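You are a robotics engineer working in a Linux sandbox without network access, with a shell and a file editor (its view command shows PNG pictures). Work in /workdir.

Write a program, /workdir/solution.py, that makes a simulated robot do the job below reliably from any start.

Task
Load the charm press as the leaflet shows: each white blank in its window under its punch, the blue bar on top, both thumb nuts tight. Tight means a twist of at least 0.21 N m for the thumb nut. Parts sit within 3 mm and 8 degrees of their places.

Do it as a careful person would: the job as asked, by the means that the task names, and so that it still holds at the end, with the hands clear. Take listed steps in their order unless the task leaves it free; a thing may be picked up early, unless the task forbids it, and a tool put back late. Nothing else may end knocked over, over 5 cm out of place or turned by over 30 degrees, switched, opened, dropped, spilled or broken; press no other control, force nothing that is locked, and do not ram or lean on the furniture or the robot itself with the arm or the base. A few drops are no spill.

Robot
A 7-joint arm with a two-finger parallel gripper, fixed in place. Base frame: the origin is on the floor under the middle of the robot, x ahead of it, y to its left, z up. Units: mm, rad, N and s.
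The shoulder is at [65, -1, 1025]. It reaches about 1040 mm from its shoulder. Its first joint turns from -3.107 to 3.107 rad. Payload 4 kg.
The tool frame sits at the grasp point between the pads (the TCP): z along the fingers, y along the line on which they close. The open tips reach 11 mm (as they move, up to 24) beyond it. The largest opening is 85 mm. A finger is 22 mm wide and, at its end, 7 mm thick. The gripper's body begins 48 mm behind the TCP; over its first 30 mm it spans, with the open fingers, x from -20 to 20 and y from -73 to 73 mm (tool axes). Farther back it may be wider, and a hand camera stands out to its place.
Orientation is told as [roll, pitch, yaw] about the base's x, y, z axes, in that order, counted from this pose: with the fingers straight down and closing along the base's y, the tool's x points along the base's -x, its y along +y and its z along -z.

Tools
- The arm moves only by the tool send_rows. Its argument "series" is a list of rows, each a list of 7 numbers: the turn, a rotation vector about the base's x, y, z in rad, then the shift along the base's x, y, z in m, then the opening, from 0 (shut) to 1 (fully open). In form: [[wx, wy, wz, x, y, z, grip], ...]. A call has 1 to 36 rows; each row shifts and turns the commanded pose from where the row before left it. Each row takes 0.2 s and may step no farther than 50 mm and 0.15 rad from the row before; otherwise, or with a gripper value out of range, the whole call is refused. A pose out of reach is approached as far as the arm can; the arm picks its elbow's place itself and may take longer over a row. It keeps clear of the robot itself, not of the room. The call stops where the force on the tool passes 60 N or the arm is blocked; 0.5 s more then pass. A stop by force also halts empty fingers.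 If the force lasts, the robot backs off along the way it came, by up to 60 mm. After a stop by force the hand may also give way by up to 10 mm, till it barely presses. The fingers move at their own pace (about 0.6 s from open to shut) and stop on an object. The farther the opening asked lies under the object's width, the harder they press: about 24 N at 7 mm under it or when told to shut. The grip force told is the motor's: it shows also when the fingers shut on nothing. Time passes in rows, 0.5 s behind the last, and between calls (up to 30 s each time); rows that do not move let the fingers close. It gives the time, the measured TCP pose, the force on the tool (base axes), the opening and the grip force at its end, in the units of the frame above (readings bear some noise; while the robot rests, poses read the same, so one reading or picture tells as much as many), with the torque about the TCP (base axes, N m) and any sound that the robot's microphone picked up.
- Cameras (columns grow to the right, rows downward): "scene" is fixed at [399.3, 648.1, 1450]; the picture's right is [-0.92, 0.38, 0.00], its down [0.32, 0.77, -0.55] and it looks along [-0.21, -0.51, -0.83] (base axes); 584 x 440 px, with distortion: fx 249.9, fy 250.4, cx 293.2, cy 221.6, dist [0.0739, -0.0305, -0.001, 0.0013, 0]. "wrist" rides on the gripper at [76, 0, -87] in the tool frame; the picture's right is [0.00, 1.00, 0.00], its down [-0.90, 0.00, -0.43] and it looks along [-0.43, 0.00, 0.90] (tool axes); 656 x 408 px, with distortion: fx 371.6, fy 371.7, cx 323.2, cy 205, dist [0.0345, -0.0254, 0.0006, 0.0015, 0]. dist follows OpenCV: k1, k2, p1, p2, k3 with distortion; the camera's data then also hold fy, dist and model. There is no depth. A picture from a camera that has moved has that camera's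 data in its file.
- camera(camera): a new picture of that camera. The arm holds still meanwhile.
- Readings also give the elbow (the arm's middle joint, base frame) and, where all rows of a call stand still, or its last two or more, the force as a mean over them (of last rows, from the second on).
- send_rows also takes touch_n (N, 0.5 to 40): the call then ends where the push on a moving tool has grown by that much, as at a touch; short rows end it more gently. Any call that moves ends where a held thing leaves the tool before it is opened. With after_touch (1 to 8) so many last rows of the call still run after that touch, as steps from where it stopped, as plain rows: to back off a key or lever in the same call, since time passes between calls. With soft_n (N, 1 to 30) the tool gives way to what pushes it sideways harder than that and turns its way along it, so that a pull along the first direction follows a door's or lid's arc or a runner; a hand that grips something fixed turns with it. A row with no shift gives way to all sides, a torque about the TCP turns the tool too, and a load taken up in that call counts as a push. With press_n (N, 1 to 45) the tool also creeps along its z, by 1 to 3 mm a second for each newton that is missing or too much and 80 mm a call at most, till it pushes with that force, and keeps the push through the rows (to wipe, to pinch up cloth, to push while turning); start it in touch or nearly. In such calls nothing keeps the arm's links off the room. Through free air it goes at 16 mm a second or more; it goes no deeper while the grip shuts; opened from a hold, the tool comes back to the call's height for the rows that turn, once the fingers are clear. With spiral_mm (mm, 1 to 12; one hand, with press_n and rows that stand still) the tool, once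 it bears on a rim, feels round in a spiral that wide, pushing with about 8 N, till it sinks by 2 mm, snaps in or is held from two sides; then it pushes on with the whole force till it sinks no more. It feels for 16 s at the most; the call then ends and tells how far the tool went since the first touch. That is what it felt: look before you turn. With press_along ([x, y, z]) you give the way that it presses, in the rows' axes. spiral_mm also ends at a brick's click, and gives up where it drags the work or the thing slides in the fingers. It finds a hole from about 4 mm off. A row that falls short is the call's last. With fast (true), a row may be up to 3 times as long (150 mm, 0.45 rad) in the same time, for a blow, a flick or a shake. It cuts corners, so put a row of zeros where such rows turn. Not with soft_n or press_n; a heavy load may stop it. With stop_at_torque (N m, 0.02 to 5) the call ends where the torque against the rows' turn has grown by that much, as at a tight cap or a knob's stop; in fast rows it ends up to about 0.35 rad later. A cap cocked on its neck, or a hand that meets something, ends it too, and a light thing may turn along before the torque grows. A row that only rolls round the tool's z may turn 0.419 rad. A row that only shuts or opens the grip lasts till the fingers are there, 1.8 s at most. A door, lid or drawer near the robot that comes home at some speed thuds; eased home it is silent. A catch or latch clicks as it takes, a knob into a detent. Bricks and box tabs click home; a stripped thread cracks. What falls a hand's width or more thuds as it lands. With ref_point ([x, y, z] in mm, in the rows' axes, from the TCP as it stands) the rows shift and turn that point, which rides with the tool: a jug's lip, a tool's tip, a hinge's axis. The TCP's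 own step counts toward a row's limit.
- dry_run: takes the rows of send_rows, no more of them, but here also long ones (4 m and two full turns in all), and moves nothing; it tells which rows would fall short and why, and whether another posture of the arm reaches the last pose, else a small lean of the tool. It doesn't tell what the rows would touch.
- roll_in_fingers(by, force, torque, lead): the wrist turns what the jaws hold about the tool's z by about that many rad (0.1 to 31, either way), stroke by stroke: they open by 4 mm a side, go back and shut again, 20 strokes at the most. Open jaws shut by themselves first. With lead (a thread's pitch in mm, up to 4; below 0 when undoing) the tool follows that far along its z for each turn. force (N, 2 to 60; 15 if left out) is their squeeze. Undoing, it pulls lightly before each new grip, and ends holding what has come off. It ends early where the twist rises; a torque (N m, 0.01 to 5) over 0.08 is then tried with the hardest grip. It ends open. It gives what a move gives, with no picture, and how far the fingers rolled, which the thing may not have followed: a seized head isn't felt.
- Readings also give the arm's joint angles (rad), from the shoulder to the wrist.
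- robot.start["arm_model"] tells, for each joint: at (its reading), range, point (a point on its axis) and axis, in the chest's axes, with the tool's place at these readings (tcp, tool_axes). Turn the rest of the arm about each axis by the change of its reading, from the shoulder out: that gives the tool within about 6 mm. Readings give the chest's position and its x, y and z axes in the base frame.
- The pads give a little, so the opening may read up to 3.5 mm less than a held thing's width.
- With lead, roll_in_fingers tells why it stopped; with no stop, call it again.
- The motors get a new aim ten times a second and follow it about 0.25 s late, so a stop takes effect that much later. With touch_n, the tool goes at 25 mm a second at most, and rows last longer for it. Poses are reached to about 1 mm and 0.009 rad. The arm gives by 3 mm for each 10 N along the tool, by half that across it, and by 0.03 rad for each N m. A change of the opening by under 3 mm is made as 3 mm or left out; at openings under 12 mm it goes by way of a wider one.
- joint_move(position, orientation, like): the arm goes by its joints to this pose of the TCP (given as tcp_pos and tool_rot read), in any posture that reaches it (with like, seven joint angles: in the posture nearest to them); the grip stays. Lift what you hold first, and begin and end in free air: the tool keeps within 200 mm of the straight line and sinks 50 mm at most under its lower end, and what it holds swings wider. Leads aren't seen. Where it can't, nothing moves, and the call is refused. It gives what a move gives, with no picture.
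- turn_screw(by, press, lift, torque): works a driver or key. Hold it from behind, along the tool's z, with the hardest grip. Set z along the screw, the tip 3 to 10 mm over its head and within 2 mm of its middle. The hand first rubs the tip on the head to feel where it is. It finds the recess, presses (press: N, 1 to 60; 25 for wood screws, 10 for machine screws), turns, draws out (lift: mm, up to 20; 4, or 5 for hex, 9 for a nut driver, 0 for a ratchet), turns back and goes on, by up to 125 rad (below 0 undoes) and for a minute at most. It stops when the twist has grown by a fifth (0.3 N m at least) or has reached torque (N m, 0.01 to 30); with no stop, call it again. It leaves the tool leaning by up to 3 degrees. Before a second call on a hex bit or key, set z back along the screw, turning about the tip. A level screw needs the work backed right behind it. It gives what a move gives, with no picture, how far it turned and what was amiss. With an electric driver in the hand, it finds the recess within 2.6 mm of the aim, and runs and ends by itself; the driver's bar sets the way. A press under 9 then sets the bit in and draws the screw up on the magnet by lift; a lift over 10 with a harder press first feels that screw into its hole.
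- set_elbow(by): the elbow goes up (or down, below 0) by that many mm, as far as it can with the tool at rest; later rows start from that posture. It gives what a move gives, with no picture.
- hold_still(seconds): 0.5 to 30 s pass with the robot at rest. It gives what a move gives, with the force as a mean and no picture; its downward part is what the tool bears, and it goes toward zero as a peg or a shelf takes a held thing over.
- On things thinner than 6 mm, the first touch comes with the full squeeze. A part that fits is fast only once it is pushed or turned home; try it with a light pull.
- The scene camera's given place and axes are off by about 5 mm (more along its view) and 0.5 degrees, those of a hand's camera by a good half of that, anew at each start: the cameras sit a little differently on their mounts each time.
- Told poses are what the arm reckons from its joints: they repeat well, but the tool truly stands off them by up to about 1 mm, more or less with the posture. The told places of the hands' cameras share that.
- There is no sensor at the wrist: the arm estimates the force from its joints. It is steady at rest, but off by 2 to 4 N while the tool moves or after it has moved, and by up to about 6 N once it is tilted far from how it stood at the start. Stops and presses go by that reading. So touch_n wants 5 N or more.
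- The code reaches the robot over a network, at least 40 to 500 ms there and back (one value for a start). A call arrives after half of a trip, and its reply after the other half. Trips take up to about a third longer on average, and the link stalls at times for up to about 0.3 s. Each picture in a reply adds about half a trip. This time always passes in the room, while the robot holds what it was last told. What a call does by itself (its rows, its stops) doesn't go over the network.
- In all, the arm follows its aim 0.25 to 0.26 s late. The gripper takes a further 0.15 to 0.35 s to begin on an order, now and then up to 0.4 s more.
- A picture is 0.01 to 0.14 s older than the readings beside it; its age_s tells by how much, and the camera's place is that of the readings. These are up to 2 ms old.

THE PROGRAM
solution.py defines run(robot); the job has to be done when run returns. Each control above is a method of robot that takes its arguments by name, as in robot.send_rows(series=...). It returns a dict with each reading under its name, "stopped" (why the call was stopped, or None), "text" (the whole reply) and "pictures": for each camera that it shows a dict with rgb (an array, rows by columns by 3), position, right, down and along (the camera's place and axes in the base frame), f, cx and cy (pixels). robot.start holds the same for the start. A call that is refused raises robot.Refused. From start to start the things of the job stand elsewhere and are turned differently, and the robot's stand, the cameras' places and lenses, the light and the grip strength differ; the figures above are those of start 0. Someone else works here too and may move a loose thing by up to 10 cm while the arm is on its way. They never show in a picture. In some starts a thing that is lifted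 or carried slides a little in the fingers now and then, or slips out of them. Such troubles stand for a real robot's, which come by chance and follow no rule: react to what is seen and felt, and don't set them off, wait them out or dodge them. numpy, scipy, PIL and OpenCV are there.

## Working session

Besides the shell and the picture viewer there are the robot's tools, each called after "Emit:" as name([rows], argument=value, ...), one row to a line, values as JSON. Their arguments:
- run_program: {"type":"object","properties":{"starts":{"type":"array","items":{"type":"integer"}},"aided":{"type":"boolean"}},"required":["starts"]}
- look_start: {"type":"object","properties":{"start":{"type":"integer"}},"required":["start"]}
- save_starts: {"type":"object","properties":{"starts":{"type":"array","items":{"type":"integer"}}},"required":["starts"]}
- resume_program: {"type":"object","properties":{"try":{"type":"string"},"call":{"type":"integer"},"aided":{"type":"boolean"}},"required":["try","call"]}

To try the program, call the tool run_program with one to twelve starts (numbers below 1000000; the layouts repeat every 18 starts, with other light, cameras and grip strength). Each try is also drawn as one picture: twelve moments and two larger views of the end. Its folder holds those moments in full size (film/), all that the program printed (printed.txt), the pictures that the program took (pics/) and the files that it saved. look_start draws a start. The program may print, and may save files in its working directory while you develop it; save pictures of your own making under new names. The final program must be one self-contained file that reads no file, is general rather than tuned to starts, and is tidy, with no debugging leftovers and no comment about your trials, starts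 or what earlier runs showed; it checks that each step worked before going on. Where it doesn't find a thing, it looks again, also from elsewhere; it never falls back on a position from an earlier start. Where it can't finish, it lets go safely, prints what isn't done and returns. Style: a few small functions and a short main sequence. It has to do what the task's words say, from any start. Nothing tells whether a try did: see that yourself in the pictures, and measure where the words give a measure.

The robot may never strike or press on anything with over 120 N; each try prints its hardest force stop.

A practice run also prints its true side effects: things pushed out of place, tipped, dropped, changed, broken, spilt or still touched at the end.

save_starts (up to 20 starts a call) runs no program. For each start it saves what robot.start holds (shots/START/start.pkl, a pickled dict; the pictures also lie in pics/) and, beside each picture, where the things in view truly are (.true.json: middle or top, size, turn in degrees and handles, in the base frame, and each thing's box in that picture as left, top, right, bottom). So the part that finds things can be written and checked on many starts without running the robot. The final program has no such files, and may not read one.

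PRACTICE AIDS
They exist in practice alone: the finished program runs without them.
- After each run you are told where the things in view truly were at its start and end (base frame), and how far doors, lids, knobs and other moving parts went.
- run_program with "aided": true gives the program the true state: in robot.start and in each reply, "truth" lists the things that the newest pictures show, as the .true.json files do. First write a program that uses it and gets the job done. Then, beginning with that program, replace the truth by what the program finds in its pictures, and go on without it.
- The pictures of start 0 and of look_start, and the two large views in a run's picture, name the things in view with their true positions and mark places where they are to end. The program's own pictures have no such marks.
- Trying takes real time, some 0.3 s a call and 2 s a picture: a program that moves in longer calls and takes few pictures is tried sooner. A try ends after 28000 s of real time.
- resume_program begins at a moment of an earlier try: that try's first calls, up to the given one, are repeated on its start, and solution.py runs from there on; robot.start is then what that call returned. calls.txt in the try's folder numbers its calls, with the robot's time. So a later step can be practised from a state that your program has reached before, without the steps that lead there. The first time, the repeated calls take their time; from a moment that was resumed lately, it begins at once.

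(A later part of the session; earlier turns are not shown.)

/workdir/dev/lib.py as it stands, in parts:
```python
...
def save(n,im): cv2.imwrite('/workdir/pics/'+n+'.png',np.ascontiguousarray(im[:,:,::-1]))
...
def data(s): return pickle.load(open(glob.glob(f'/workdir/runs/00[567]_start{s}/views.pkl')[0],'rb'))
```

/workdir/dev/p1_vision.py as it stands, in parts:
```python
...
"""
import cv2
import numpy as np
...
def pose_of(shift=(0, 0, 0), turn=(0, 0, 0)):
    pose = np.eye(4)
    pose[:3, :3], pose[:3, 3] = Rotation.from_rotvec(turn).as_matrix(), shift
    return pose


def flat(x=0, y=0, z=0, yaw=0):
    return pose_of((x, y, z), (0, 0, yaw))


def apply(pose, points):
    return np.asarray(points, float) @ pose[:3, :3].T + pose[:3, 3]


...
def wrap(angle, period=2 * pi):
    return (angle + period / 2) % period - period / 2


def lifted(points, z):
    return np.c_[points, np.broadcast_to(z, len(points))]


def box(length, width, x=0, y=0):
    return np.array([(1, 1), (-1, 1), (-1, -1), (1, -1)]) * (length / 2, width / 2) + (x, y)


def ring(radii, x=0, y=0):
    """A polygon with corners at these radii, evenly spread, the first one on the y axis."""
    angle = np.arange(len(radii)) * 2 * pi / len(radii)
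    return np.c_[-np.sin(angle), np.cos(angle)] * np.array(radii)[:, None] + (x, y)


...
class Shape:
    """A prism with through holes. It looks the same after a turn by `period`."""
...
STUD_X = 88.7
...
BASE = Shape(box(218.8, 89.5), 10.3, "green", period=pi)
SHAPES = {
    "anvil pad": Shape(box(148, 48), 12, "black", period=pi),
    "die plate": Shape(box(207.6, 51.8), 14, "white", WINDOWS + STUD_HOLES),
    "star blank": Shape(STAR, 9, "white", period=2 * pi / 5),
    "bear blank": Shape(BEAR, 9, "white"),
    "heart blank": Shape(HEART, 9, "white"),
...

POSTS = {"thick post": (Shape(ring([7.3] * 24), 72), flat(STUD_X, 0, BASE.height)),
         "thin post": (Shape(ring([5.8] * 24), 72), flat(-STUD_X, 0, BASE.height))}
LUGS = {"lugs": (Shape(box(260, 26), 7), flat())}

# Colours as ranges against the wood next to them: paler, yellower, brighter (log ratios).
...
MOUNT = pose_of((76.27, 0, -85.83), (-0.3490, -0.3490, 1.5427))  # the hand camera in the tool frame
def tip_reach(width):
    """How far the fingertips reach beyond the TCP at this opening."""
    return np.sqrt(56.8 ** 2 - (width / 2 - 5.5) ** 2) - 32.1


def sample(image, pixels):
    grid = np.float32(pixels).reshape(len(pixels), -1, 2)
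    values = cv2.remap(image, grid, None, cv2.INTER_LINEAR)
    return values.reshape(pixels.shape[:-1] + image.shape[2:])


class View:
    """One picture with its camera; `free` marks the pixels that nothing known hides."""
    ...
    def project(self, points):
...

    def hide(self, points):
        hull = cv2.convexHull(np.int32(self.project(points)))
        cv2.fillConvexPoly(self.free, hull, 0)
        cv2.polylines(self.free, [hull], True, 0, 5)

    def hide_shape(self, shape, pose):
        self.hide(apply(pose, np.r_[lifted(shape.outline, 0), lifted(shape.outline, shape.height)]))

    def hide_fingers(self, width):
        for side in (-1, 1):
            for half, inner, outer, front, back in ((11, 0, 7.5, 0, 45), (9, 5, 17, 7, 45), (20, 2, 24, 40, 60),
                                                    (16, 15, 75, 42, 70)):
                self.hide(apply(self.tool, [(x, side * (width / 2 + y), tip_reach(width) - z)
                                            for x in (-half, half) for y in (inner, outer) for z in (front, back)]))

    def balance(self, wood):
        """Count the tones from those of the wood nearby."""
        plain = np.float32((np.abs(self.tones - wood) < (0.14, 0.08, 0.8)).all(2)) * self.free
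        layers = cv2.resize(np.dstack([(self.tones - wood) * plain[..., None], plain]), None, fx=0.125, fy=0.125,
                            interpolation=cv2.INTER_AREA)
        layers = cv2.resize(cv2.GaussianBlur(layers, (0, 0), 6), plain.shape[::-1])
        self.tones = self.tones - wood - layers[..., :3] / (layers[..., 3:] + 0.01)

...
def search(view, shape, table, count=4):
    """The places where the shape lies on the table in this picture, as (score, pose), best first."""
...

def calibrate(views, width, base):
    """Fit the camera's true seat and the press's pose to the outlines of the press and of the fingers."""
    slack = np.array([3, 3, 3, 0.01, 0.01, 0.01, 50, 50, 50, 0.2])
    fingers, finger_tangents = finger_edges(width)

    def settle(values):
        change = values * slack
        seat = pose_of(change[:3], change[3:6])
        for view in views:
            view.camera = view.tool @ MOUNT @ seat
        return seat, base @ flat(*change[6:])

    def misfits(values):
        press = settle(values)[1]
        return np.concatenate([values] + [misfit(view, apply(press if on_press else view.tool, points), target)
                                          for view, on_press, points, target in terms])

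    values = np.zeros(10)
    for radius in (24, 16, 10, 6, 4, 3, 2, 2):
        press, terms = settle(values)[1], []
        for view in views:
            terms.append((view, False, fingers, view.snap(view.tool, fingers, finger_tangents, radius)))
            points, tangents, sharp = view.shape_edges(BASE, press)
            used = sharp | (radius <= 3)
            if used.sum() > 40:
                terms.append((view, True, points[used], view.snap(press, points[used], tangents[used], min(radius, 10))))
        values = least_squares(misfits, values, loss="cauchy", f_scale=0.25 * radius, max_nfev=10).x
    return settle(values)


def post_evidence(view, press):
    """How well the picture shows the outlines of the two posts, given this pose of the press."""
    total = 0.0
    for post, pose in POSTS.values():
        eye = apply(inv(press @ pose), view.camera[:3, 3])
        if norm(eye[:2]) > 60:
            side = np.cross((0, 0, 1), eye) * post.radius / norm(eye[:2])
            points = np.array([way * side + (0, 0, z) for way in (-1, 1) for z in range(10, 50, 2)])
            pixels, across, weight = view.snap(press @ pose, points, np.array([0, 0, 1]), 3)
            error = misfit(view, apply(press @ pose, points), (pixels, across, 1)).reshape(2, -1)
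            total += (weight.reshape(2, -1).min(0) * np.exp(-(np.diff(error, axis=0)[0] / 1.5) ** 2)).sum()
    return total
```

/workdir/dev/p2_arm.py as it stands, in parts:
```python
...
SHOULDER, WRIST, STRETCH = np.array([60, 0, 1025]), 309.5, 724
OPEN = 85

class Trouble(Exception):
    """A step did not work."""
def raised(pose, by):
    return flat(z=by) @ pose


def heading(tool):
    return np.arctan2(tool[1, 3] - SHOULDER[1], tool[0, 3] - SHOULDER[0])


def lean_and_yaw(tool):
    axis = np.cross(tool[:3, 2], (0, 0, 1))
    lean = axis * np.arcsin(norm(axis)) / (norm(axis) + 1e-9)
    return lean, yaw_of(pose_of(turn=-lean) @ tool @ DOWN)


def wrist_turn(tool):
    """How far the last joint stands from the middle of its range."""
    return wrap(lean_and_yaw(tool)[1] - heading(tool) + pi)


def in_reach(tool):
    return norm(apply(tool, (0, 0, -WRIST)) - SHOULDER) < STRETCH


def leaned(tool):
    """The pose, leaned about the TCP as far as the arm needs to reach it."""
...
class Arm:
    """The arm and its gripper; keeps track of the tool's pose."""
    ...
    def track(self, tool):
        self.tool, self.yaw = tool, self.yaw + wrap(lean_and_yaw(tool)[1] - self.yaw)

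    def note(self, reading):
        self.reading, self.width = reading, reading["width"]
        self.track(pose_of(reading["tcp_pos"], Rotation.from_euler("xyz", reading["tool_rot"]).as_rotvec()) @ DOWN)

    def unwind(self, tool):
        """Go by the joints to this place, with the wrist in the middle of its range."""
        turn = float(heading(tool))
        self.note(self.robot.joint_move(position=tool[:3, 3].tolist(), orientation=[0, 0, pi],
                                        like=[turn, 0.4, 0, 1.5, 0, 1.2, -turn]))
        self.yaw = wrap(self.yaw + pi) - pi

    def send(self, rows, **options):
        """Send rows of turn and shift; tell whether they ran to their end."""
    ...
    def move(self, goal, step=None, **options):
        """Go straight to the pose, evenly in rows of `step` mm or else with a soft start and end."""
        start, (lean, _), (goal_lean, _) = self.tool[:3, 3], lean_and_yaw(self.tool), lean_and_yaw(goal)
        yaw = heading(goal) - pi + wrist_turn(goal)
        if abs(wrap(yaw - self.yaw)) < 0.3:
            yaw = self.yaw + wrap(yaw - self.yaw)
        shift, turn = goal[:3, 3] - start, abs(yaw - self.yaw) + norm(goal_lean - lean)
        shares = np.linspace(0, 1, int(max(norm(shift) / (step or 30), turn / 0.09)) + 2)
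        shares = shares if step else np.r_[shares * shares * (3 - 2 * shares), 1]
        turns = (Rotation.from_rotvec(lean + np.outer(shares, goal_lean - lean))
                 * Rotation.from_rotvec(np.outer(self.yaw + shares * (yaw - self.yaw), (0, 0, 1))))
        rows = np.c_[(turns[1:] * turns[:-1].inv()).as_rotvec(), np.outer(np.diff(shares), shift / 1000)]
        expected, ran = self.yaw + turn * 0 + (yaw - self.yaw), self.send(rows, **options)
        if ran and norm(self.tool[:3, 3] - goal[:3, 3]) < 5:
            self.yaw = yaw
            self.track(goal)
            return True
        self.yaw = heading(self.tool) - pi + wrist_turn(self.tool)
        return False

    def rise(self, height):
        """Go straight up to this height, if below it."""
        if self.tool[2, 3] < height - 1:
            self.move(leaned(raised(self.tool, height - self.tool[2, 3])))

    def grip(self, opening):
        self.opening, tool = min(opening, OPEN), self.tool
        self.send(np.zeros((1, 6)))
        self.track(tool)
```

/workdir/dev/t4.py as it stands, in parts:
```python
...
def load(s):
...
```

```bash
cd /workdir/dev; export OMP_NUM_THREADS=1; cat > m2.py <<'E'
exec(open('/workdir/dev/p1_vision.py').read())
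from lib import data
np.set_printoptions(precision=2,suppress=True,linewidth=170)
DOWN=np.diag([-1.,1,-1,1])
for s in (15,3,8,1,2,5):
    D=data(s); A=[]
    for r in D:
        V=View(r['pictures']['wrist']); L=r['read']; T=pose_of(L['tcp_pos'],Rotation.from_euler('xyz',L['tool_rot']).as_rotvec())@DOWN
        d=V.tool[:3,3]-T[:3,3]; A.append(np.r_[d,T[:3,:3].T@d,1e3*Rotation.from_matrix(T[:3,:3].T@V.tool[:3,:3]).as_rotvec(),np.degrees(r['a'][0])])
    A=np.array(A); print(s,np.median(A,0)[:9],A.std(0)[:9])
    if s==15: print(A)
E
python3 m2.py; cat ../runs/008_start15/pics/007_wrist.json
```

```text
15 [ 0.21  0.76 -0.   -0.25 -0.62 -0.    1.14 -0.17  0.65] [0.22 0.22 0.26 0.53 0.43 0.23 1.26 1.12 0.83]
[[  -0.27    0.67   -0.83   -0.61   -0.67    0.63    3.     -0.23   -0.37 -180.  ]
 [  -0.09    0.84   -0.16   -0.15   -0.84    0.1     0.38    0.51    0.67 -180.  ]
 [   0.08    1.31   -0.31   -0.06   -1.31    0.31   -0.92    0.01    2.16 -180.  ]
 [   0.13    0.95   -0.09    0.08   -0.95    0.14    1.02    1.61    1.47 -180.  ]
 [   0.55    1.07    0.02    1.07    0.55   -0.03   -2.27   -0.7    -1.15  -90.  ]
 [   0.29    0.61   -0.09    0.29   -0.6     0.1     0.54    0.53   -0.82 -180.  ]
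 [   0.18    0.35    0.11   -0.35   -0.18   -0.11   -0.54   -0.46    0.49 -270.  ]
 [  -0.14    0.43   -0.19   -0.41    0.2     0.19    0.42   -1.11    0.89 -278.  ]
 [   0.24    0.76    0.14   -0.68   -0.42   -0.13    2.02   -1.47    0.87 -256.  ]
 [   0.11    0.88   -0.03   -0.88    0.01    0.02    1.59   -1.43    0.31 -278.  ]
 [   0.28    0.88   -0.04    0.61   -0.69    0.04    1.26    0.83    0.78 -156.  ]
 [   0.13    0.68   -0.07    0.26   -0.64    0.07    1.61    0.56    0.63 -169.  ]
 [   0.46    0.77    0.05    0.31   -0.84   -0.05    1.62    2.28    0.55 -191.  ]
 [   0.45    0.54    0.5    -0.54   -0.46   -0.5     1.32   -1.65   -0.03 -269.  ]
 [   0.37    0.53    0.22   -0.58   -0.28   -0.22    0.95   -1.32    2.02 -279.  ]
 [   0.53    0.92    0.04   -0.77   -0.73   -0.04    0.8    -1.28    0.43 -256.  ]
 [   0.25    0.74    0.13   -0.72   -0.31   -0.13    2.34   -0.11    1.13 -266.  ]
 [   0.14    0.8     0.18    0.29   -0.75   -0.19    2.65    1.14    0.91 -169.  ]]
3 [-0.99 -0.17 -0.27 -0.39  0.21  0.18  0.34 -0.5  -0.87] [0.38 0.33 0.29 0.71 0.82 0.42 1.05 1.38 1.22]
8 [ 0.23  0.49  0.13  0.27 -0.06 -0.09 -0.11  0.5  -0.3 ] [0.24 0.32 0.28 0.43 0.45 0.28 0.84 0.91 1.06]
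1 [ 0.74  0.72 -0.41  0.23 -0.68  0.43  0.15 -0.09  0.04] [0.31 0.46 0.3  0.67 0.65 0.29 1.14 1.2  0.99]
2 [ 0.36 -0.24  0.09  0.29  0.03 -0.03 -0.19  0.09  0.63] [0.29 0.37 0.21 0.41 0.42 0.21 2.01 1.57 2.  ]
5 [ 0.19 -0.45  0.17  0.28  0.14 -0.17 -0.87 -0.67  0.49] [0.26 0.38 0.29 0.33 0.54 0.27 1.33 1.01 0.89]cat: ../runs/008_start15/pics/007_wrist.json: No such file or directory
```

```bash
cd /workdir/dev; ls ../runs/008_start15/ ../runs/008_start15/pics
python3 - <<'E'
p='p1_vision.py'; s=open(p).read()
def rep(a,b):
    global s
    assert s.count(a)==1,(a,s.count(a)); s=s.replace(a,b)
rep('''POSTS = {"thick post": (Shape(ring([7.3] * 24), 72), flat(STUD_X, 0, BASE.height)),
         "thin post": (Shape(ring([5.8] * 24), 72), flat(-STUD_X, 0, BASE.height))}
LUGS = {"lugs": (Shape(box(260, 26), 7), flat())}
''','''BASE_TOP, POST_TOP = 12, 82.5
POSTS = [(Shape(ring([7.3] * 24), POST_TOP), flat(STUD_X)), (Shape(ring([5.8] * 24), POST_TOP), flat(-STUD_X))]
FRAME = POSTS + [(Shape(box(220, 90), BASE_TOP), flat()), (Shape(box(262, 26), 7), flat())]

# Where the parts belong, in the frame of the press, in the leaflet's order.
SEATS = [
    ("anvil pad", flat(z=12)),
    ("die plate", flat(z=24)),
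    ("star blank", flat(50.7, 0, 24)), ("bear blank", flat(0, 1.1, 24)), ("heart blank", flat(-50.7, -0.7, 24)),
    ("bear punch", flat(0, 1.1, 33)), ("star punch", flat(50.7, 0, 33)), ("heart punch", flat(-50.7, -0.7, 33)),
    ("clamp bar", flat(z=55)),
    ("thumb nut", flat(STUD_X, 0, 67)), ("thumb nut", flat(-STUD_X, 0, 67)),
]
''')
rep("for post, pose in POSTS.values():","for post, pose in POSTS:")
rep("for z in range(10, 50, 2)","for z in range(20, 60, 2)")
rep('''def calibrate(views, width, base):
    """Fit the camera's true seat and the press's pose to the outlines of the press and of the fingers."""
    slack = np.array([3, 3, 3, 0.01, 0.01, 0.01, 50, 50, 50, 0.2])''','''def calibrate(views, width, base, height_slack):
    """Fit the camera's true seat and the press's pose to the outlines of the press and of the fingers."""
    slack = np.array([3, 3, 3, 0.01, 0.01, 0.01, 50, 50, height_slack, 0.2])''')
rep('''    def hide(self, points):''','''    def shows(self, shape, pose):
        return sample(self.free, self.project(apply(pose, lifted(shape.rim, shape.height)))).mean() > 0.7

    def hide(self, points):''')
open(p,'w').write(s)
p='p2_arm.py'; s=open(p).read()
rep('''        expected, ran = self.yaw + turn * 0 + (yaw - self.yaw), self.send(rows, **options)
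        if ran and norm(self.tool[:3, 3] - goal[:3, 3]) < 5:
            self.yaw = yaw
            self.track(goal)
            return True
        self.yaw = heading(self.tool) - pi + wrist_turn(self.tool)
        return False
''','''        ran = self.send(rows, **options)
        near = abs(wrap(self.yaw - yaw)) < 0.3
        self.yaw = yaw + wrap(self.yaw - yaw) if near else heading(self.tool) - pi + wrist_turn(self.tool)
        if ran and near and norm(self.tool[:3, 3] - goal[:3, 3]) < 2.5:
            self.track(goal)
        return ran
''')
open(p,'w').write(s)
E
cat > p3_bench.py <<'E'
# ---------------------------------------------------------------- the bench

Sighting = namedtuple("Sighting", "score name pose view")
TRAVEL = 138  # the TCP's height over the table on its ways


def camera_over(x, y, z, distance, yaw=pi, tilt=0.0):
    """The tool pose at which the hand camera looks at this point; a tilt of 0.44 looks straight down."""
    tool = flat(x, y, z, yaw) @ pose_of(turn=(0, tilt, 0)) @ DOWN
    return leaned(tool @ flat(*-apply(MOUNT, (0, 0, distance))))


def green_spot(picture):
    """Roughly where the scene camera sees the largest green patch within the arm's reach."""
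    view, rgb = View(picture), picture["rgb"].astype(float) + 1
    green = np.float32((rgb[..., 1] > 1.08 * rgb[..., 0]) & (rgb[..., 1] > 0.95 * rgb[..., 2]) & (rgb[..., 1] > 25))
    grid = np.dstack(np.broadcast_arrays(*np.mgrid[400:760:4, -400:400:4], 745))
    share = cv2.GaussianBlur(sample(green, view.project(grid)), (0, 0), 12)
    return grid[np.unravel_index(share.argmax(), share.shape)]


def gap_between(points, things):
    """How far these points (base frame) keep off the things, given as (shape, pose)."""
    gaps = [30.0]
    for shape, pose in things:
        if norm(points[:, :2] - pose[:2, 3], axis=1).min() < shape.radius + 15:
            local = apply(inv(pose), points)
            gaps.append(np.maximum(shape.gap(local), 1.5 * (local[:, 2] - shape.height)).min())
    return min(gaps)


def footprint(shape, pose):
    return apply(pose, lifted(np.r_[shape.rim[shape.outer], [(0, 0)]], 0))


class Bench:
    """What the hand camera has found: the press, the parts in it and the parts still loose."""

    def __init__(self, arm):
        self.arm, self.camera_seat, self.wood = arm, np.eye(4), None
        self.wanted, self.loose, self.placed = Counter(name for name, _ in SEATS), [], []
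        self.press = flat(*green_spot(arm.robot.start["pictures"]["scene"])) @ flat(z=-BASE_TOP)

    @property
    def table(self):
        return self.press[2, 3]

    def fixed(self):
        return [(shape, self.press @ pose) for shape, pose in FRAME] + [(SHAPES[name], pose) for name, pose in self.placed]

    def around(self, part=None):
        """All that stands on the table but this part."""
        return self.fixed() + [(SHAPES[other.name], other.pose) for other in self.loose if other is not part]

    def go(self, tool):
        """Go to a pose in free air, over the top of everything."""
        arm, height = self.arm, self.table + TRAVEL
        if norm(tool[:2, 3] - arm.tool[:2, 3]) > 25 or abs(wrap(lean_and_yaw(tool)[1] - arm.yaw)) > 0.25:
            arm.rise(height)
            if tool[2, 3] < height - 1:
                arm.move(leaned(raised(tool, height - tool[2, 3])))
        arm.move(leaned(tool))

    def picture(self, tool=None):
        if tool is not None:
            self.go(tool)
        view = View(self.arm.robot.camera(camera="wrist")["pictures"]["wrist"])
        self.arm.track(view.tool)
        view.camera = view.camera @ self.camera_seat
        view.hide_fingers(self.arm.width)
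        if self.wood is not None:
            view.balance(self.wood)
        return view

    def survey_poses(self, shift=0, yaw=pi):
        x, y = self.press[:2, 3]
        return [camera_over(x - 15 + shift, y + dy, self.table, 380, yaw, 0.44) for dy in (310, 90, -130, -350)]

    def find_press(self):
        """Find the press, calibrate the camera on it, and feel its height."""
        arm = self.arm
        arm.unwind(flat(self.press[0, 3] - 130, self.press[1, 3], self.table + 315))
        arm.grip(OPEN)
        views = [self.picture(tool) for tool in self.survey_poses()]
        self.wood = np.median(np.concatenate([view.tones[:250].reshape(-1, 3) for view in views]), 0)
        for view in views:
            view.balance(self.wood)
        found = [option for view in views for option in search(view, BASE, self.table, 2)]
        if not found:
            raise Trouble("the press is not to be seen")
        self.press = max(found, key=lambda option: option[0])[1]
        views += [self.picture(camera_over(*self.press[:3, 3] + (0, 0, 10), distance, yaw))
                  for yaw, distance in ((-pi / 2, 290), (pi, 230), (pi / 2, 290))]
        width = arm.width
        self.press = calibrate(views, width, self.press, 50)[1]
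        self.press[2, 3] = self.feel(self.press @ flat(z=BASE_TOP)) - BASE_TOP
        self.camera_seat, press = calibrate(views, width, self.press, 0.03)
        self.press = max((press, press @ flat(yaw=pi)), key=lambda pose: sum(post_evidence(view, pose) for view in views))
        for view in views:
            self.update(view)

    def feel(self, top):
        """Touch a surface with the shut fingertips; returns its height."""
        arm, tool = self.arm, flat(*top[:3, 3], self.arm.yaw) @ flat(z=SHUT_TIPS) @ DOWN
        arm.opening = 0
        self.go(raised(tool, 10))
        if arm.move(leaned(raised(tool, -10)), step=1.5, touch_n=6):
            raise Trouble("there is nothing under the fingertips")
        return arm.tool[2, 3] - SHUT_TIPS

    def update(self, view):
        """Take in where the picture shows loose parts; what it should show and does not, fades."""
        options = []
        for part in self.loose:
            shape = SHAPES[part.name]
            if view.shows(shape, part.pose):
                pose, support = fit(view, shape, part.pose)
                options += [part._replace(score=0.6 * part.score), Sighting(0.6 * support, part.name, pose, view)]
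            else:
                options.append(part)
        options += [Sighting(score, name, pose, view) for name in +self.wanted
                    for score, pose in search(view, SHAPES[name], self.table)]
        self.loose = []
        for part in sorted(options, key=lambda option: -option.score):
            spare = sum(other.name == part.name for other in self.loose) < self.wanted[part.name]
            if part.score > 0.3 and spare and gap_between(footprint(SHAPES[part.name], part.pose), self.around()) > -8:
                self.loose.append(part)

    def sighting(self, name):
        """The loose part of this name that is nearest to the hand, or None."""
        return min((part for part in self.loose if part.name == name), default=None,
                   key=lambda part: norm(part.pose[:2, 3] - self.arm.tool[:2, 3]))

    def locate(self, name):
        """Where the part lies; looks over the table from several sides while it is not known."""
        poses = self.survey_poses() + self.survey_poses(-60, pi - 0.7)[::-1] + self.survey_poses(-20, pi + 0.7)
        first = min(range(4), key=lambda i: norm(poses[i][:2, 3] - self.arm.tool[:2, 3]))
        for tool in [poses[first]] + poses:
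            if self.sighting(name):
                break
            self.arm.opening = OPEN
            self.update(self.picture(tool))
        if not self.sighting(name):
            raise Trouble(f"the {name} is not to be seen")
        return self.sighting(name)


# ---------------------------------------------------------------- grasps

Grasp = namedtuple("Grasp", "cost hold width opening turn")

# Ways to take each kind of part, the best first: the turn of the jaws, and the spot gripped.
LONG_WAYS = [(half, (x * np.cos(half), 0)) for x in (-28, -15, -42, 0) for half in (0, pi)]
WAYS = {
    "anvil": [(half, (x * np.cos(half), 0)) for x in (-10, -25, 5, 22) for half in (0, pi)],
    "die": LONG_WAYS,
    "clamp": LONG_WAYS,
    "star": [(k * pi / 5, (0, 0)) for k in range(10)],
    "bear": [(pi / 2, (0, 3)), (-pi / 2, (0, 3)), (0, (0, 0)), (pi, (0, 0))],
    "heart": [(k * pi / 4, (0, 0)) for k in (1, 3, 5, 7, 0, 4)],
    "thumb": [(k * pi / 8, (0, 0)) for k in range(16)],
}
# How far over a part's underside the fingertips may end, the best first.
TIP_HEIGHTS = {"pad": (3,), "plate": (3,), "bar": (3,), "blank": (4,), "punch": (8, 14), "nut": (3,)}


def holds(name):
    """The tool poses (in the part's frame) that can hold it, with their rank and the width gripped."""
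    shape, (kind, sort) = SHAPES[name], name.split()
    for rank, (turn, spot) in enumerate(WAYS[kind]):
        jaws = flat(*spot, 0, turn)
        rim = apply(inv(jaws), lifted(shape.rim[shape.outer], 0))
        across = rim[np.abs(rim[:, 0]) <= 11, 1]
        width = np.ptp(across)
        for level, height in enumerate(TIP_HEIGHTS[sort]):
            hold = jaws @ flat(0, across.min() + width / 2, height + tip_reach(width)) @ DOWN
            yield (0 if kind in ("star", "thumb") else rank // 2 * 0.4) + 3 * level, hold, width


def finger_points(*widths):
    """Points on the fingers (tool frame) at these openings."""
    return np.array([(x, side * (width / 2 + thickness * share), tip_reach(width) - back)
                     for width in widths for side in (-1, 1) for x in (-11, -4, 4, 11) for share in (0, 0.5, 1)
                     for back, thickness in ((0, 7.5), (7, 12), (16, 17), (35, 25))])


def seating(bench, name, seat, hold, width):
    """The cheapest of the equal turns at which the part can be seated from this hold: (cost, turn)."""
    tall = [thing for thing in bench.fixed() if thing[0].height > 20]
    fingers, options = finger_points(width + 8), [(np.inf, 0)]
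    for turn in np.arange(0, 2 * pi - 0.01, SHAPES[name].period):
        tool = bench.press @ seat @ flat(yaw=turn) @ hold
        gap = gap_between(apply(tool, fingers), tall)
        if gap > 2 and abs(wrist_turn(tool)) < 2.6:
            options.append((0.5 * abs(wrist_turn(tool)) - 0.3 * min(gap, 8), turn))
    return min(options)


def grasps(bench, name, seat):
    """The grasps with which the part can be seated, wherever it lies."""
    options = []
    for rank, hold, width in holds(name):
        cost, turn = seating(bench, name, seat, hold, width)
        if cost < np.inf:
            options += [Grasp(rank + cost + extra, hold, width, width + 2 * margin, turn) for margin, extra in ((8, 0), (4, 2.5))]
    return options


def best_grasp(options, pose, others, room=1.5):
    """The best of the grasps that the arm reaches and the fingers have room for, or None."""
    rated = []
    for grasp in options:
        tool = pose @ grasp.hold
        if in_reach(raised(tool, 25)) and abs(wrist_turn(tool)) < 2.7:
            gap = gap_between(apply(tool, finger_points(grasp.opening, grasp.width)), others)
            if gap > room:
                rated.append(grasp._replace(cost=grasp.cost + 0.3 * abs(wrist_turn(tool)) - 0.6 * min(gap, 7)))
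    return min(rated, key=lambda grasp: grasp.cost, default=None)


def way_out(options, part, others):
    """The shortest slide over the table after which the part can be grasped."""
    outline = footprint(SHAPES[part.name], part.pose)
    least = min(gap_between(outline, others) - 0.5, 3)
    ways = [np.array([np.cos(turn), np.sin(turn), 0]) for turn in np.arange(16) * pi / 8]
    for length in range(8, 100, 8):
        ways = [way for way in ways if gap_between(outline + way * length, others) > least]
        for way in ways:
            if best_grasp(options, flat(*way * length) @ part.pose, others, 5) and \
                    best_grasp(options, flat(*way * (length - 8)) @ part.pose, others):
                return way * length
    raise Trouble(f"the fingers have no room at the {part.name}")


E
cat > p4_steps.py <<'E'
# ---------------------------------------------------------------- picking

def slide(bench, part, shift):
    """Draw a part over the table under the shut fingertips."""
    arm = bench.arm
    bench.feel(part.pose @ flat(z=SHAPES[part.name].height))
    arm.move(flat(*shift) @ arm.tool, step=4, press_n=10, press_along=[0, 0, -1])
    bench.loose = [other._replace(pose=flat(*shift) @ part.pose) if other is part else other for other in bench.loose]
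    arm.rise(bench.table + TRAVEL)


def approach(bench, name, seat):
    """Bring the open hand over the part, as a picture from there shows it. Returns the part and the grasp."""
    arm, options, view = bench.arm, grasps(bench, name, seat), None
    for _ in range(12):
        part = bench.locate(name)
        others = bench.around(part)
        grasp = best_grasp(options, part.pose, others)
        tool = part.pose @ grasp.hold if grasp else flat(*part.pose[:3, 3], pi) @ flat(-30) @ DOWN
        tool = raised(tool, bench.table + TRAVEL - tool[2, 3])
        if part.view is view and norm(tool[:2, 3] - arm.tool[:2, 3]) < 25:
            if not grasp:
                slide(bench, part, way_out(options, part, others))
                view = None
                continue
            if abs(wrap(lean_and_yaw(tool)[1] - arm.yaw)) < 0.25:
                return part, grasp
        if grasp and part.view is view:
            options = [option._replace(cost=option.cost - 2) if option.hold is grasp.hold else option for option in options]
        arm.opening = OPEN
        view = bench.picture(tool)
        bench.update(view)
    raise Trouble(f"the {name} does not show clearly")


def held_pose(view, name, hold):
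    """The tool's pose in the frame of the held part, as the picture shows it, and how well it fits."""
    pose, support = fit(view, SHAPES[name], view.tool @ inv(hold), (1.5, 1.5, 0.5, 0.02, 0.02, 0.08), (6, 4, 3, 2, 2))
    return inv(pose) @ view.tool, support


def pick(bench, name, seat):
    """Take the part off the table; returns the grasp as it came out."""
    arm = bench.arm
    for _ in range(5):
        part, grasp = approach(bench, name, seat)
        tool = part.pose @ grasp.hold
        arm.opening = grasp.opening
        arm.move(leaned(raised(tool, 30)))
        if arm.move(tool, step=4, touch_n=8):
            arm.grip(0)
            if abs(arm.width + 1.5 - grasp.width) < 4:
                bench.picture()
                hold = inv(part.pose) @ arm.tool
                bench.loose = [other for other in bench.loose if other is not part]
                arm.move(leaned(raised(tool, 30)))
                hold, support = held_pose(bench.picture(), name, hold)
                return grasp._replace(hold=hold, width=arm.width)
            arm.grip(grasp.opening)
        arm.rise(bench.table + TRAVEL)
    raise Trouble(f"the {name} cannot be gripped")


# ---------------------------------------------------------------- placing

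# How far over its seat a part first meets the press, and how far over it the fingers let go.
ENTRY = {"pad": 7, "plate": POST_TOP - 24, "blank": 14, "punch": 5, "bar": POST_TOP - 55, "nut": POST_TOP - 67}


def anchor(bench, view, name):
    """The press's pose by this picture: by the die plate for what goes into its windows."""
    if name.split()[1] in ("blank", "punch"):
        for shape, pose in bench.fixed():
            if shape.height > 20:
                view.hide_shape(shape, pose)
        plate, support = fit(view, SHAPES["die plate"], dict(bench.placed)["die plate"], (1, 1, 0, 0, 0, 0.01), (4, 3, 2, 2))
        return plate @ flat(z=-24)
    return bench.press


def place(bench, name, seat, grasp):
    arm, sort, hold = bench.arm, name.split()[1], grasp.hold
    seat = seat @ flat(yaw=grasp.turn)
    goal = bench.press @ seat
    for gap in (14, 4):
        view = bench.picture(raised(goal @ hold, ENTRY[sort] + gap))
        hold, support = held_pose(view, name, hold)
        view.hide_shape(SHAPES[name], view.tool @ inv(hold))
        goal = anchor(bench, view, name) @ seat
    arm.move(raised(goal @ hold, ENTRY[sort] + 3))
    depth = {"blank": 10.5}.get(sort, -3)
    arm.move(raised(goal @ hold, depth), step=2, touch_n=10)
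    left = arm.tool[2, 3] - (goal @ hold)[2, 3]
    bench.picture()
    if sort == "nut":
        arm.send(np.zeros((5, 6)), press_n=6)
        bench.picture()
        for _ in range(4):
            arm.note(arm.robot.roll_in_fingers(by=31, force=15, torque=0.3, lead=1.25))
            bench.picture()
            if arm.reading["stopped"]:
                break
    arm.grip(grasp.width + 10)
    arm.rise(bench.table + TRAVEL)
    pose, support = fit(bench.picture(), SHAPES[name], goal, (1, 1, 0, 0, 0, 0.02), (4, 3, 2, 2))
    bench.placed.append((name, pose))
    bench.wanted[name] -= 1


def run(robot):
    bench = Bench(Arm(robot))
    bench.find_press()
    for name, seat in SEATS:
        place(bench, name, seat, pick(bench, name, seat))
E
sed -i 's/^import cv2$/from collections import Counter, namedtuple\n\nimport cv2/' p1_vision.py
sed -i 's/^OPEN = 85$/OPEN, SHUT_TIPS = 85, 24/' p2_arm.py
cat > dbg.py <<'E'


# ======== debug tail
import pickle,sys,traceback,time
np.set_printoptions(precision=2,suppress=True,linewidth=170)
def P6(p): return np.r_[p[:3,3],np.degrees(Rotation.from_matrix(p[:3,:3]).as_rotvec())].round(1)
class Log:
    def __init__(s,r): s.r=r; s.start=r.start; s.Refused=r.Refused; s.f=open('log.txt','w'); s.n=0; s.truth={}; s.pics=[]
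    def __getattr__(s,k):
        def call(**kw):
            r=getattr(s.r,k)(**kw); s.n+=1
            a={q:v for q,v in kw.items() if q not in('series','like','orientation')}
            if 'series' in kw: S=np.array(kw['series']); a.update(n=len(S),d=(S[:,3:6].sum(0)*1e3).round(1).tolist(),g=int(S[-1,6]*85))
            if k=='camera': print(s.n,'camera',file=s.f)
            else:
                extra=[l for l in r['text'].split('\n') if l.split(':')[0] not in ('time_s','tcp_pos','tool_rot','ft_force','moment','width','finger_force','joint angles','elbow','chest position','chest axes','mean force',"joints allow a turn about the tool's z of")]
                extra=' | '.join(extra).replace("the force on the tool changed by as much as was asked; the commanded pose now lies on the row's line, as far along as the tool got",'TOUCH').replace('stopped in row','row')
                print(s.n,k.replace('send_rows','>'),' '.join(f'{q}={v}' for q,v in a.items()),'t',r['time_s'],np.array(r['tcp_pos']),'F',np.array(r['ft_force']),'M%.2f'%r['moment'][2],'w',r['width'],'STOP' if r['stopped'] else '',extra,file=s.f)
            s.f.flush(); s.last=r
            return r
        return call
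    def say(s,*a): print('   #',*a,file=s.f); s.f.flush()
LOG=None
def spy(name,show,owner=None):
    f=getattr(owner,name) if owner else globals()[name]
    def g(*a,**k):
        r=f(*a,**k)
        try: LOG.say(name,*show(r,*a,**k))
        except Exception as e: LOG.say(name,'?',repr(e))
        return r
    setattr(owner,name,g) if owner else globals().__setitem__(name,g)
FITS=[]
_fit=fit
def fit(view,shape,pose,*a,**k):
    r=_fit(view,shape,pose,*a,**k)
    who=sys._getframe(1).f_code.co_name
    if who not in('search','update'):
        nm=[n for n,s in SHAPES.items() if s is shape]
        LOG.say('fit',who,nm,P6(inv(pose)@r[0]),'%.2f'%r[1]); FITS.append((view.n,who,nm,pose,r[0],r[1]))
    return r
_vi=View.__init__
VIEWS={}
def vi(self,p):
    _vi(self,p); self.n=LOG.n; VIEWS[self.n]=dict(pic=p,width=LOG.bench.arm.width if hasattr(LOG,'bench') and 'bench' in LOG.__dict__ else 85)
View.__init__=vi
_bi=Bench.__init__
def bi(self,*a): _bi(self,*a); LOG.bench=self
Bench.__init__=bi
spy('find_press',lambda r,b:(P6(b.press),P6(b.camera_seat),[(p.name,round(p.score,2),p.pose[:2,3].round().tolist()) for p in b.loose]),Bench)
spy('approach',lambda r,b,n,s:(n,'%.2f'%r[0].score,P6(r[0].pose),'hold',P6(r[1].hold@DOWN),'w %.1f %.1f'%(r[1].width,r[1].opening),'turn %.2f'%r[1].turn))
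spy('way_out',lambda r,*a:(r,))
_run=run
def run(robot):
    global LOG
    LOG=Log(robot)
    try: _run(LOG)
    except Exception: traceback.print_exc(file=LOG.f); LOG.f.flush(); print(traceback.format_exc()[-600:])
    b=LOG.bench
    pickle.dump(dict(views=VIEWS,fits=FITS,seat=b.camera_seat,wood=b.wood,press=b.press,placed=b.placed),open('dump.pkl','wb'))
E
cat > build.sh <<'E'
cd /workdir/dev; cat p1_vision.py p2_arm.py p3_bench.py p4_steps.py > main.py
if [ "$1" = clean ]; then cp main.py ../solution.py; else cat main.py dbg.py $1 > ../solution.py; fi
python3 -c "exec(open('/workdir/solution.py').read())"
E
sh build.sh
cat > t5.py <<'E'
exec(open('/workdir/dev/main.py').read())
import pickle,json,time
np.set_printoptions(precision=1,suppress=True,linewidth=170)
from lib import data
BX=[613,663,563,613,663,663,513,563,513,663,513,613,613,613,663,513,563,563];BY=[200,50,200,150,100,100,250,200,100,150,150,100,100,250,150,150,150,150]
for s in range(18):
    st=pickle.load(open(f'/workdir/shots/{s}/start.pkl','rb'))
    class R: start=st
    b=Bench(Arm(R)); g=b.press[:2,3]-(BX[s],BY[s]); b.press=flat(BX[s],BY[s],735,-pi/2)
    T={}
    for r in data(s):
        for t in r['truth']: T[t['name'],tuple(t['centre'])]=t
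    for t in T.values():
        if t['name'] in SHAPES: b.loose.append(Sighting(1,t['name'],flat(*t['centre'][:2],735,np.radians(t['yaw']))@flat(y=-1.9*('star' in t['name'])),None))
    out=[]; t0=time.time()
    for name,seat in SEATS:
        p=b.sighting(name); o=grasps(b,name,seat); g_=best_grasp(o,p.pose,b.around(p))
        if g_ is None:
            try: out.append((name,way_out(o,p,b.around(p))[:2].round().tolist()))
            except Trouble: out.append((name,'STUCK'))
        elif g_.opening-g_.width<10: out.append((name,'tight'))
        b.loose=[q for q in b.loose if q is not p]; b.placed.append((name,b.press@seat))
    print(s,g,out,'%.1f'%(time.time()-t0))
E
export OMP_NUM_THREADS=1; python3 t5.py
```

```text
../runs/008_start15/:
calls.txt
film
film.png
log.txt
pics
printed.txt
solution.py

../runs/008_start15/pics:
000_scene.json
000_scene.png
000_wrist.json
000_wrist.png
009_wrist.json
009_wrist.png
020_wrist.json
020_wrist.png
031_wrist.json
031_wrist.png
042_wrist.json
042_wrist.png
050_wrist.json
050_wrist.png
058_wrist.json
058_wrist.png
066_wrist.json
066_wrist.png
074_wrist.json
074_wrist.png
0 [ 3. -4.] [] 0.3
1 [  5. -10.] [('heart punch', [-37.0, 15.0])] 0.3
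2 [ 1. -8.] [] 0.3
3 [15. -6.] [('bear blank', [-6.0, 15.0])] 0.3
4 [-3. -8.] [('die plate', 'STUCK')] 0.3
5 [5. 4.] [('die plate', [24.0, 0.0])] 0.4
6 [11. -2.] [('anvil pad', [-24.0, 0.0])] 0.3
7 [-3. -4.] [] 0.3
8 [  3. -20.] [] 0.3
9 [  5. -22.] [('die plate', 'STUCK'), ('bear blank', [-30.0, -12.0])] 0.3
10 [  3. -14.] [] 0.3
11 [3. 4.] [('heart punch', [-6.0, 15.0])] 0.3
12 [ -5. -12.] [('anvil pad', [-15.0, 6.0])] 0.3
13 [-1.  2.] [('die plate', [-22.0, 9.0])] 0.3
14 [  5. -10.] [('die plate', [-0.0, -40.0])] 0.3
15 [-5. 26.] [] 0.3
16 [ 1. -6.] [] 0.3
17 [  5. -10.] [] 0.3
```

```bash
cd /workdir/dev; cat > t6.py <<'E'
exec(open('/workdir/dev/t5.py').read().split('for s in range(18)')[0])
from lib import save
ims=[]
for s in (4,9,13,14,5,3):
    im=np.full((560,420,3),255,np.uint8); f=lambda P: np.int32((np.c_[P[:,0]-300,620-P[:,1]])*.6*16+[16*20,0])
    T={}
    for r in data(s):
        for t in r['truth']: T[t['name'],tuple(t['centre'])]=t
    for t in T.values():
        sh=SHAPES.get(t['name']); p=flat(*t['centre'][:2],735,np.radians(t['yaw']))
        o=sh.outline if sh else box(*t['size'][:2])
        cv2.polylines(im,[f(apply(p,lifted(o,0)))],True,(200,0,0) if 'die' in t['name'] else (0,0,0),1,shift=4)
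    for sh,p in FRAME: cv2.polylines(im,[f(apply(flat(BX[s],BY[s],0,-pi/2)@p,lifted(sh.outline,0)))],True,(0,150,0),1,shift=4)
    a=np.linspace(-1,1,50); cv2.polylines(im,[f(np.c_[60+721*np.cos(a),721*np.sin(a)])],False,(0,0,255),1,shift=4)
    cv2.putText(im,str(s),(5,20),0,.7,(0,0,0),2); ims.append(im)
save('a',np.vstack([np.hstack(ims[:3]),np.hstack(ims[3:])]))
E
python3 t6.py
```

```text
(no output)
```

View /workdir/pics/a.png

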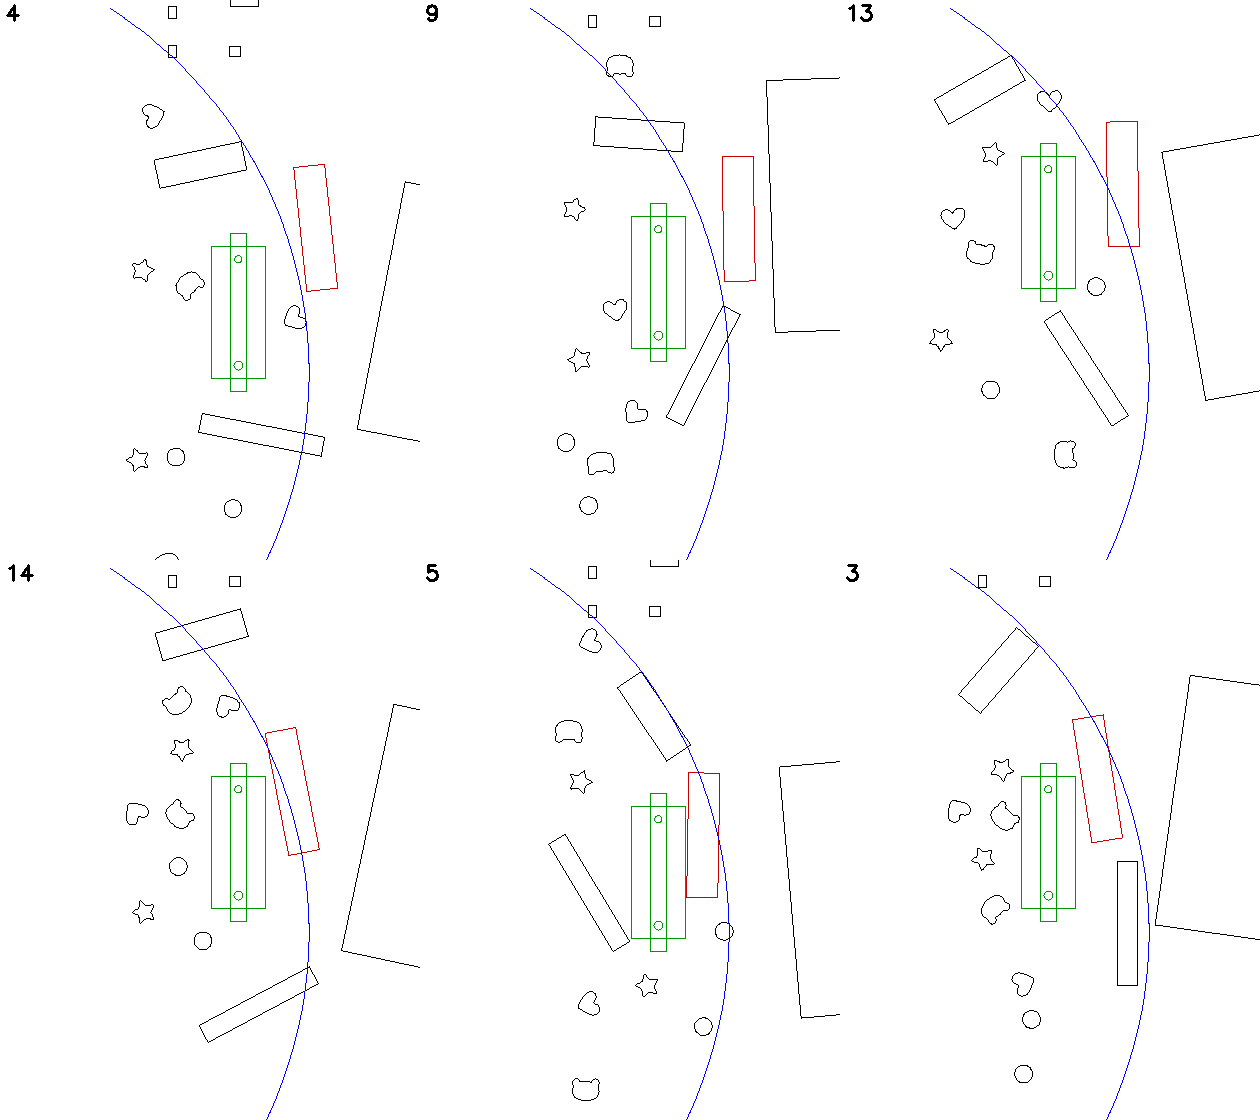

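Emit:
run_program(starts=[2])

```text
start 2: the program ran to its end; ended at 499 s after 253 calls; force stops 0; side effects: none; picture: runs/009_start2/film.png
truly, at the start (base frame, mm): anvil pad middle [584.0, 442.0, 741.0], turned -6.0 degrees; die plate middle [649.0, 241.0, 742.0], turned -83.0 degrees; heart blank middle [434.0, 412.0, 739.0], turned -2.0 degrees; heart punch middle [469.0, 123.0, 746.0], turned -167.0 degrees; bear blank middle [502.0, 48.0, 739.0], turned 149.0 degrees; bear punch middle [449.0, 205.0, 746.0], turned -123.0 degrees; star blank middle [467.0, 280.0, 739.0], turned -120.0 degrees; star punch middle [523.0, -80.0, 746.0], turned -44.0 degrees; clamp bar middle [674.0, 14.0, 741.0], turned 113.0 degrees; thumb nut middle [410.0, -62.0, 742.0], turned 50.0 degrees; thumb nut middle [634.0, -128.0, 742.0], turned 110.0 degrees; bear ear middle [453.0, 635.0, 745.0], turned -90.0 degrees
truly, at the end (base frame, mm): anvil pad middle [564.0, 204.0, 756.0], turned 90.0 degrees; die plate middle [563.0, 200.0, 768.0], turned -90.0 degrees; heart punch middle [563.0, 250.0, 783.0], turned -90.0 degrees; bear punch middle [564.0, 200.0, 781.0], turned -90.0 degrees; star punch middle [562.0, 150.0, 779.0], turned 54.0 degrees; clamp bar middle [563.0, 200.0, 798.0], turned -90.0 degrees; thumb nut middle [678.0, 112.0, 742.0], turned 9.0 degrees; thumb nut middle [738.0, 403.0, 742.0], turned 77.0 degrees; leaflet middle [856.0, 274.0, 868.0], turned -94.0 degrees; party hat middle [558.0, 635.0, 753.0], turned -90.0 degrees; bear ear middle [453.0, 635.0, 745.0], turned -90.0 degrees
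```

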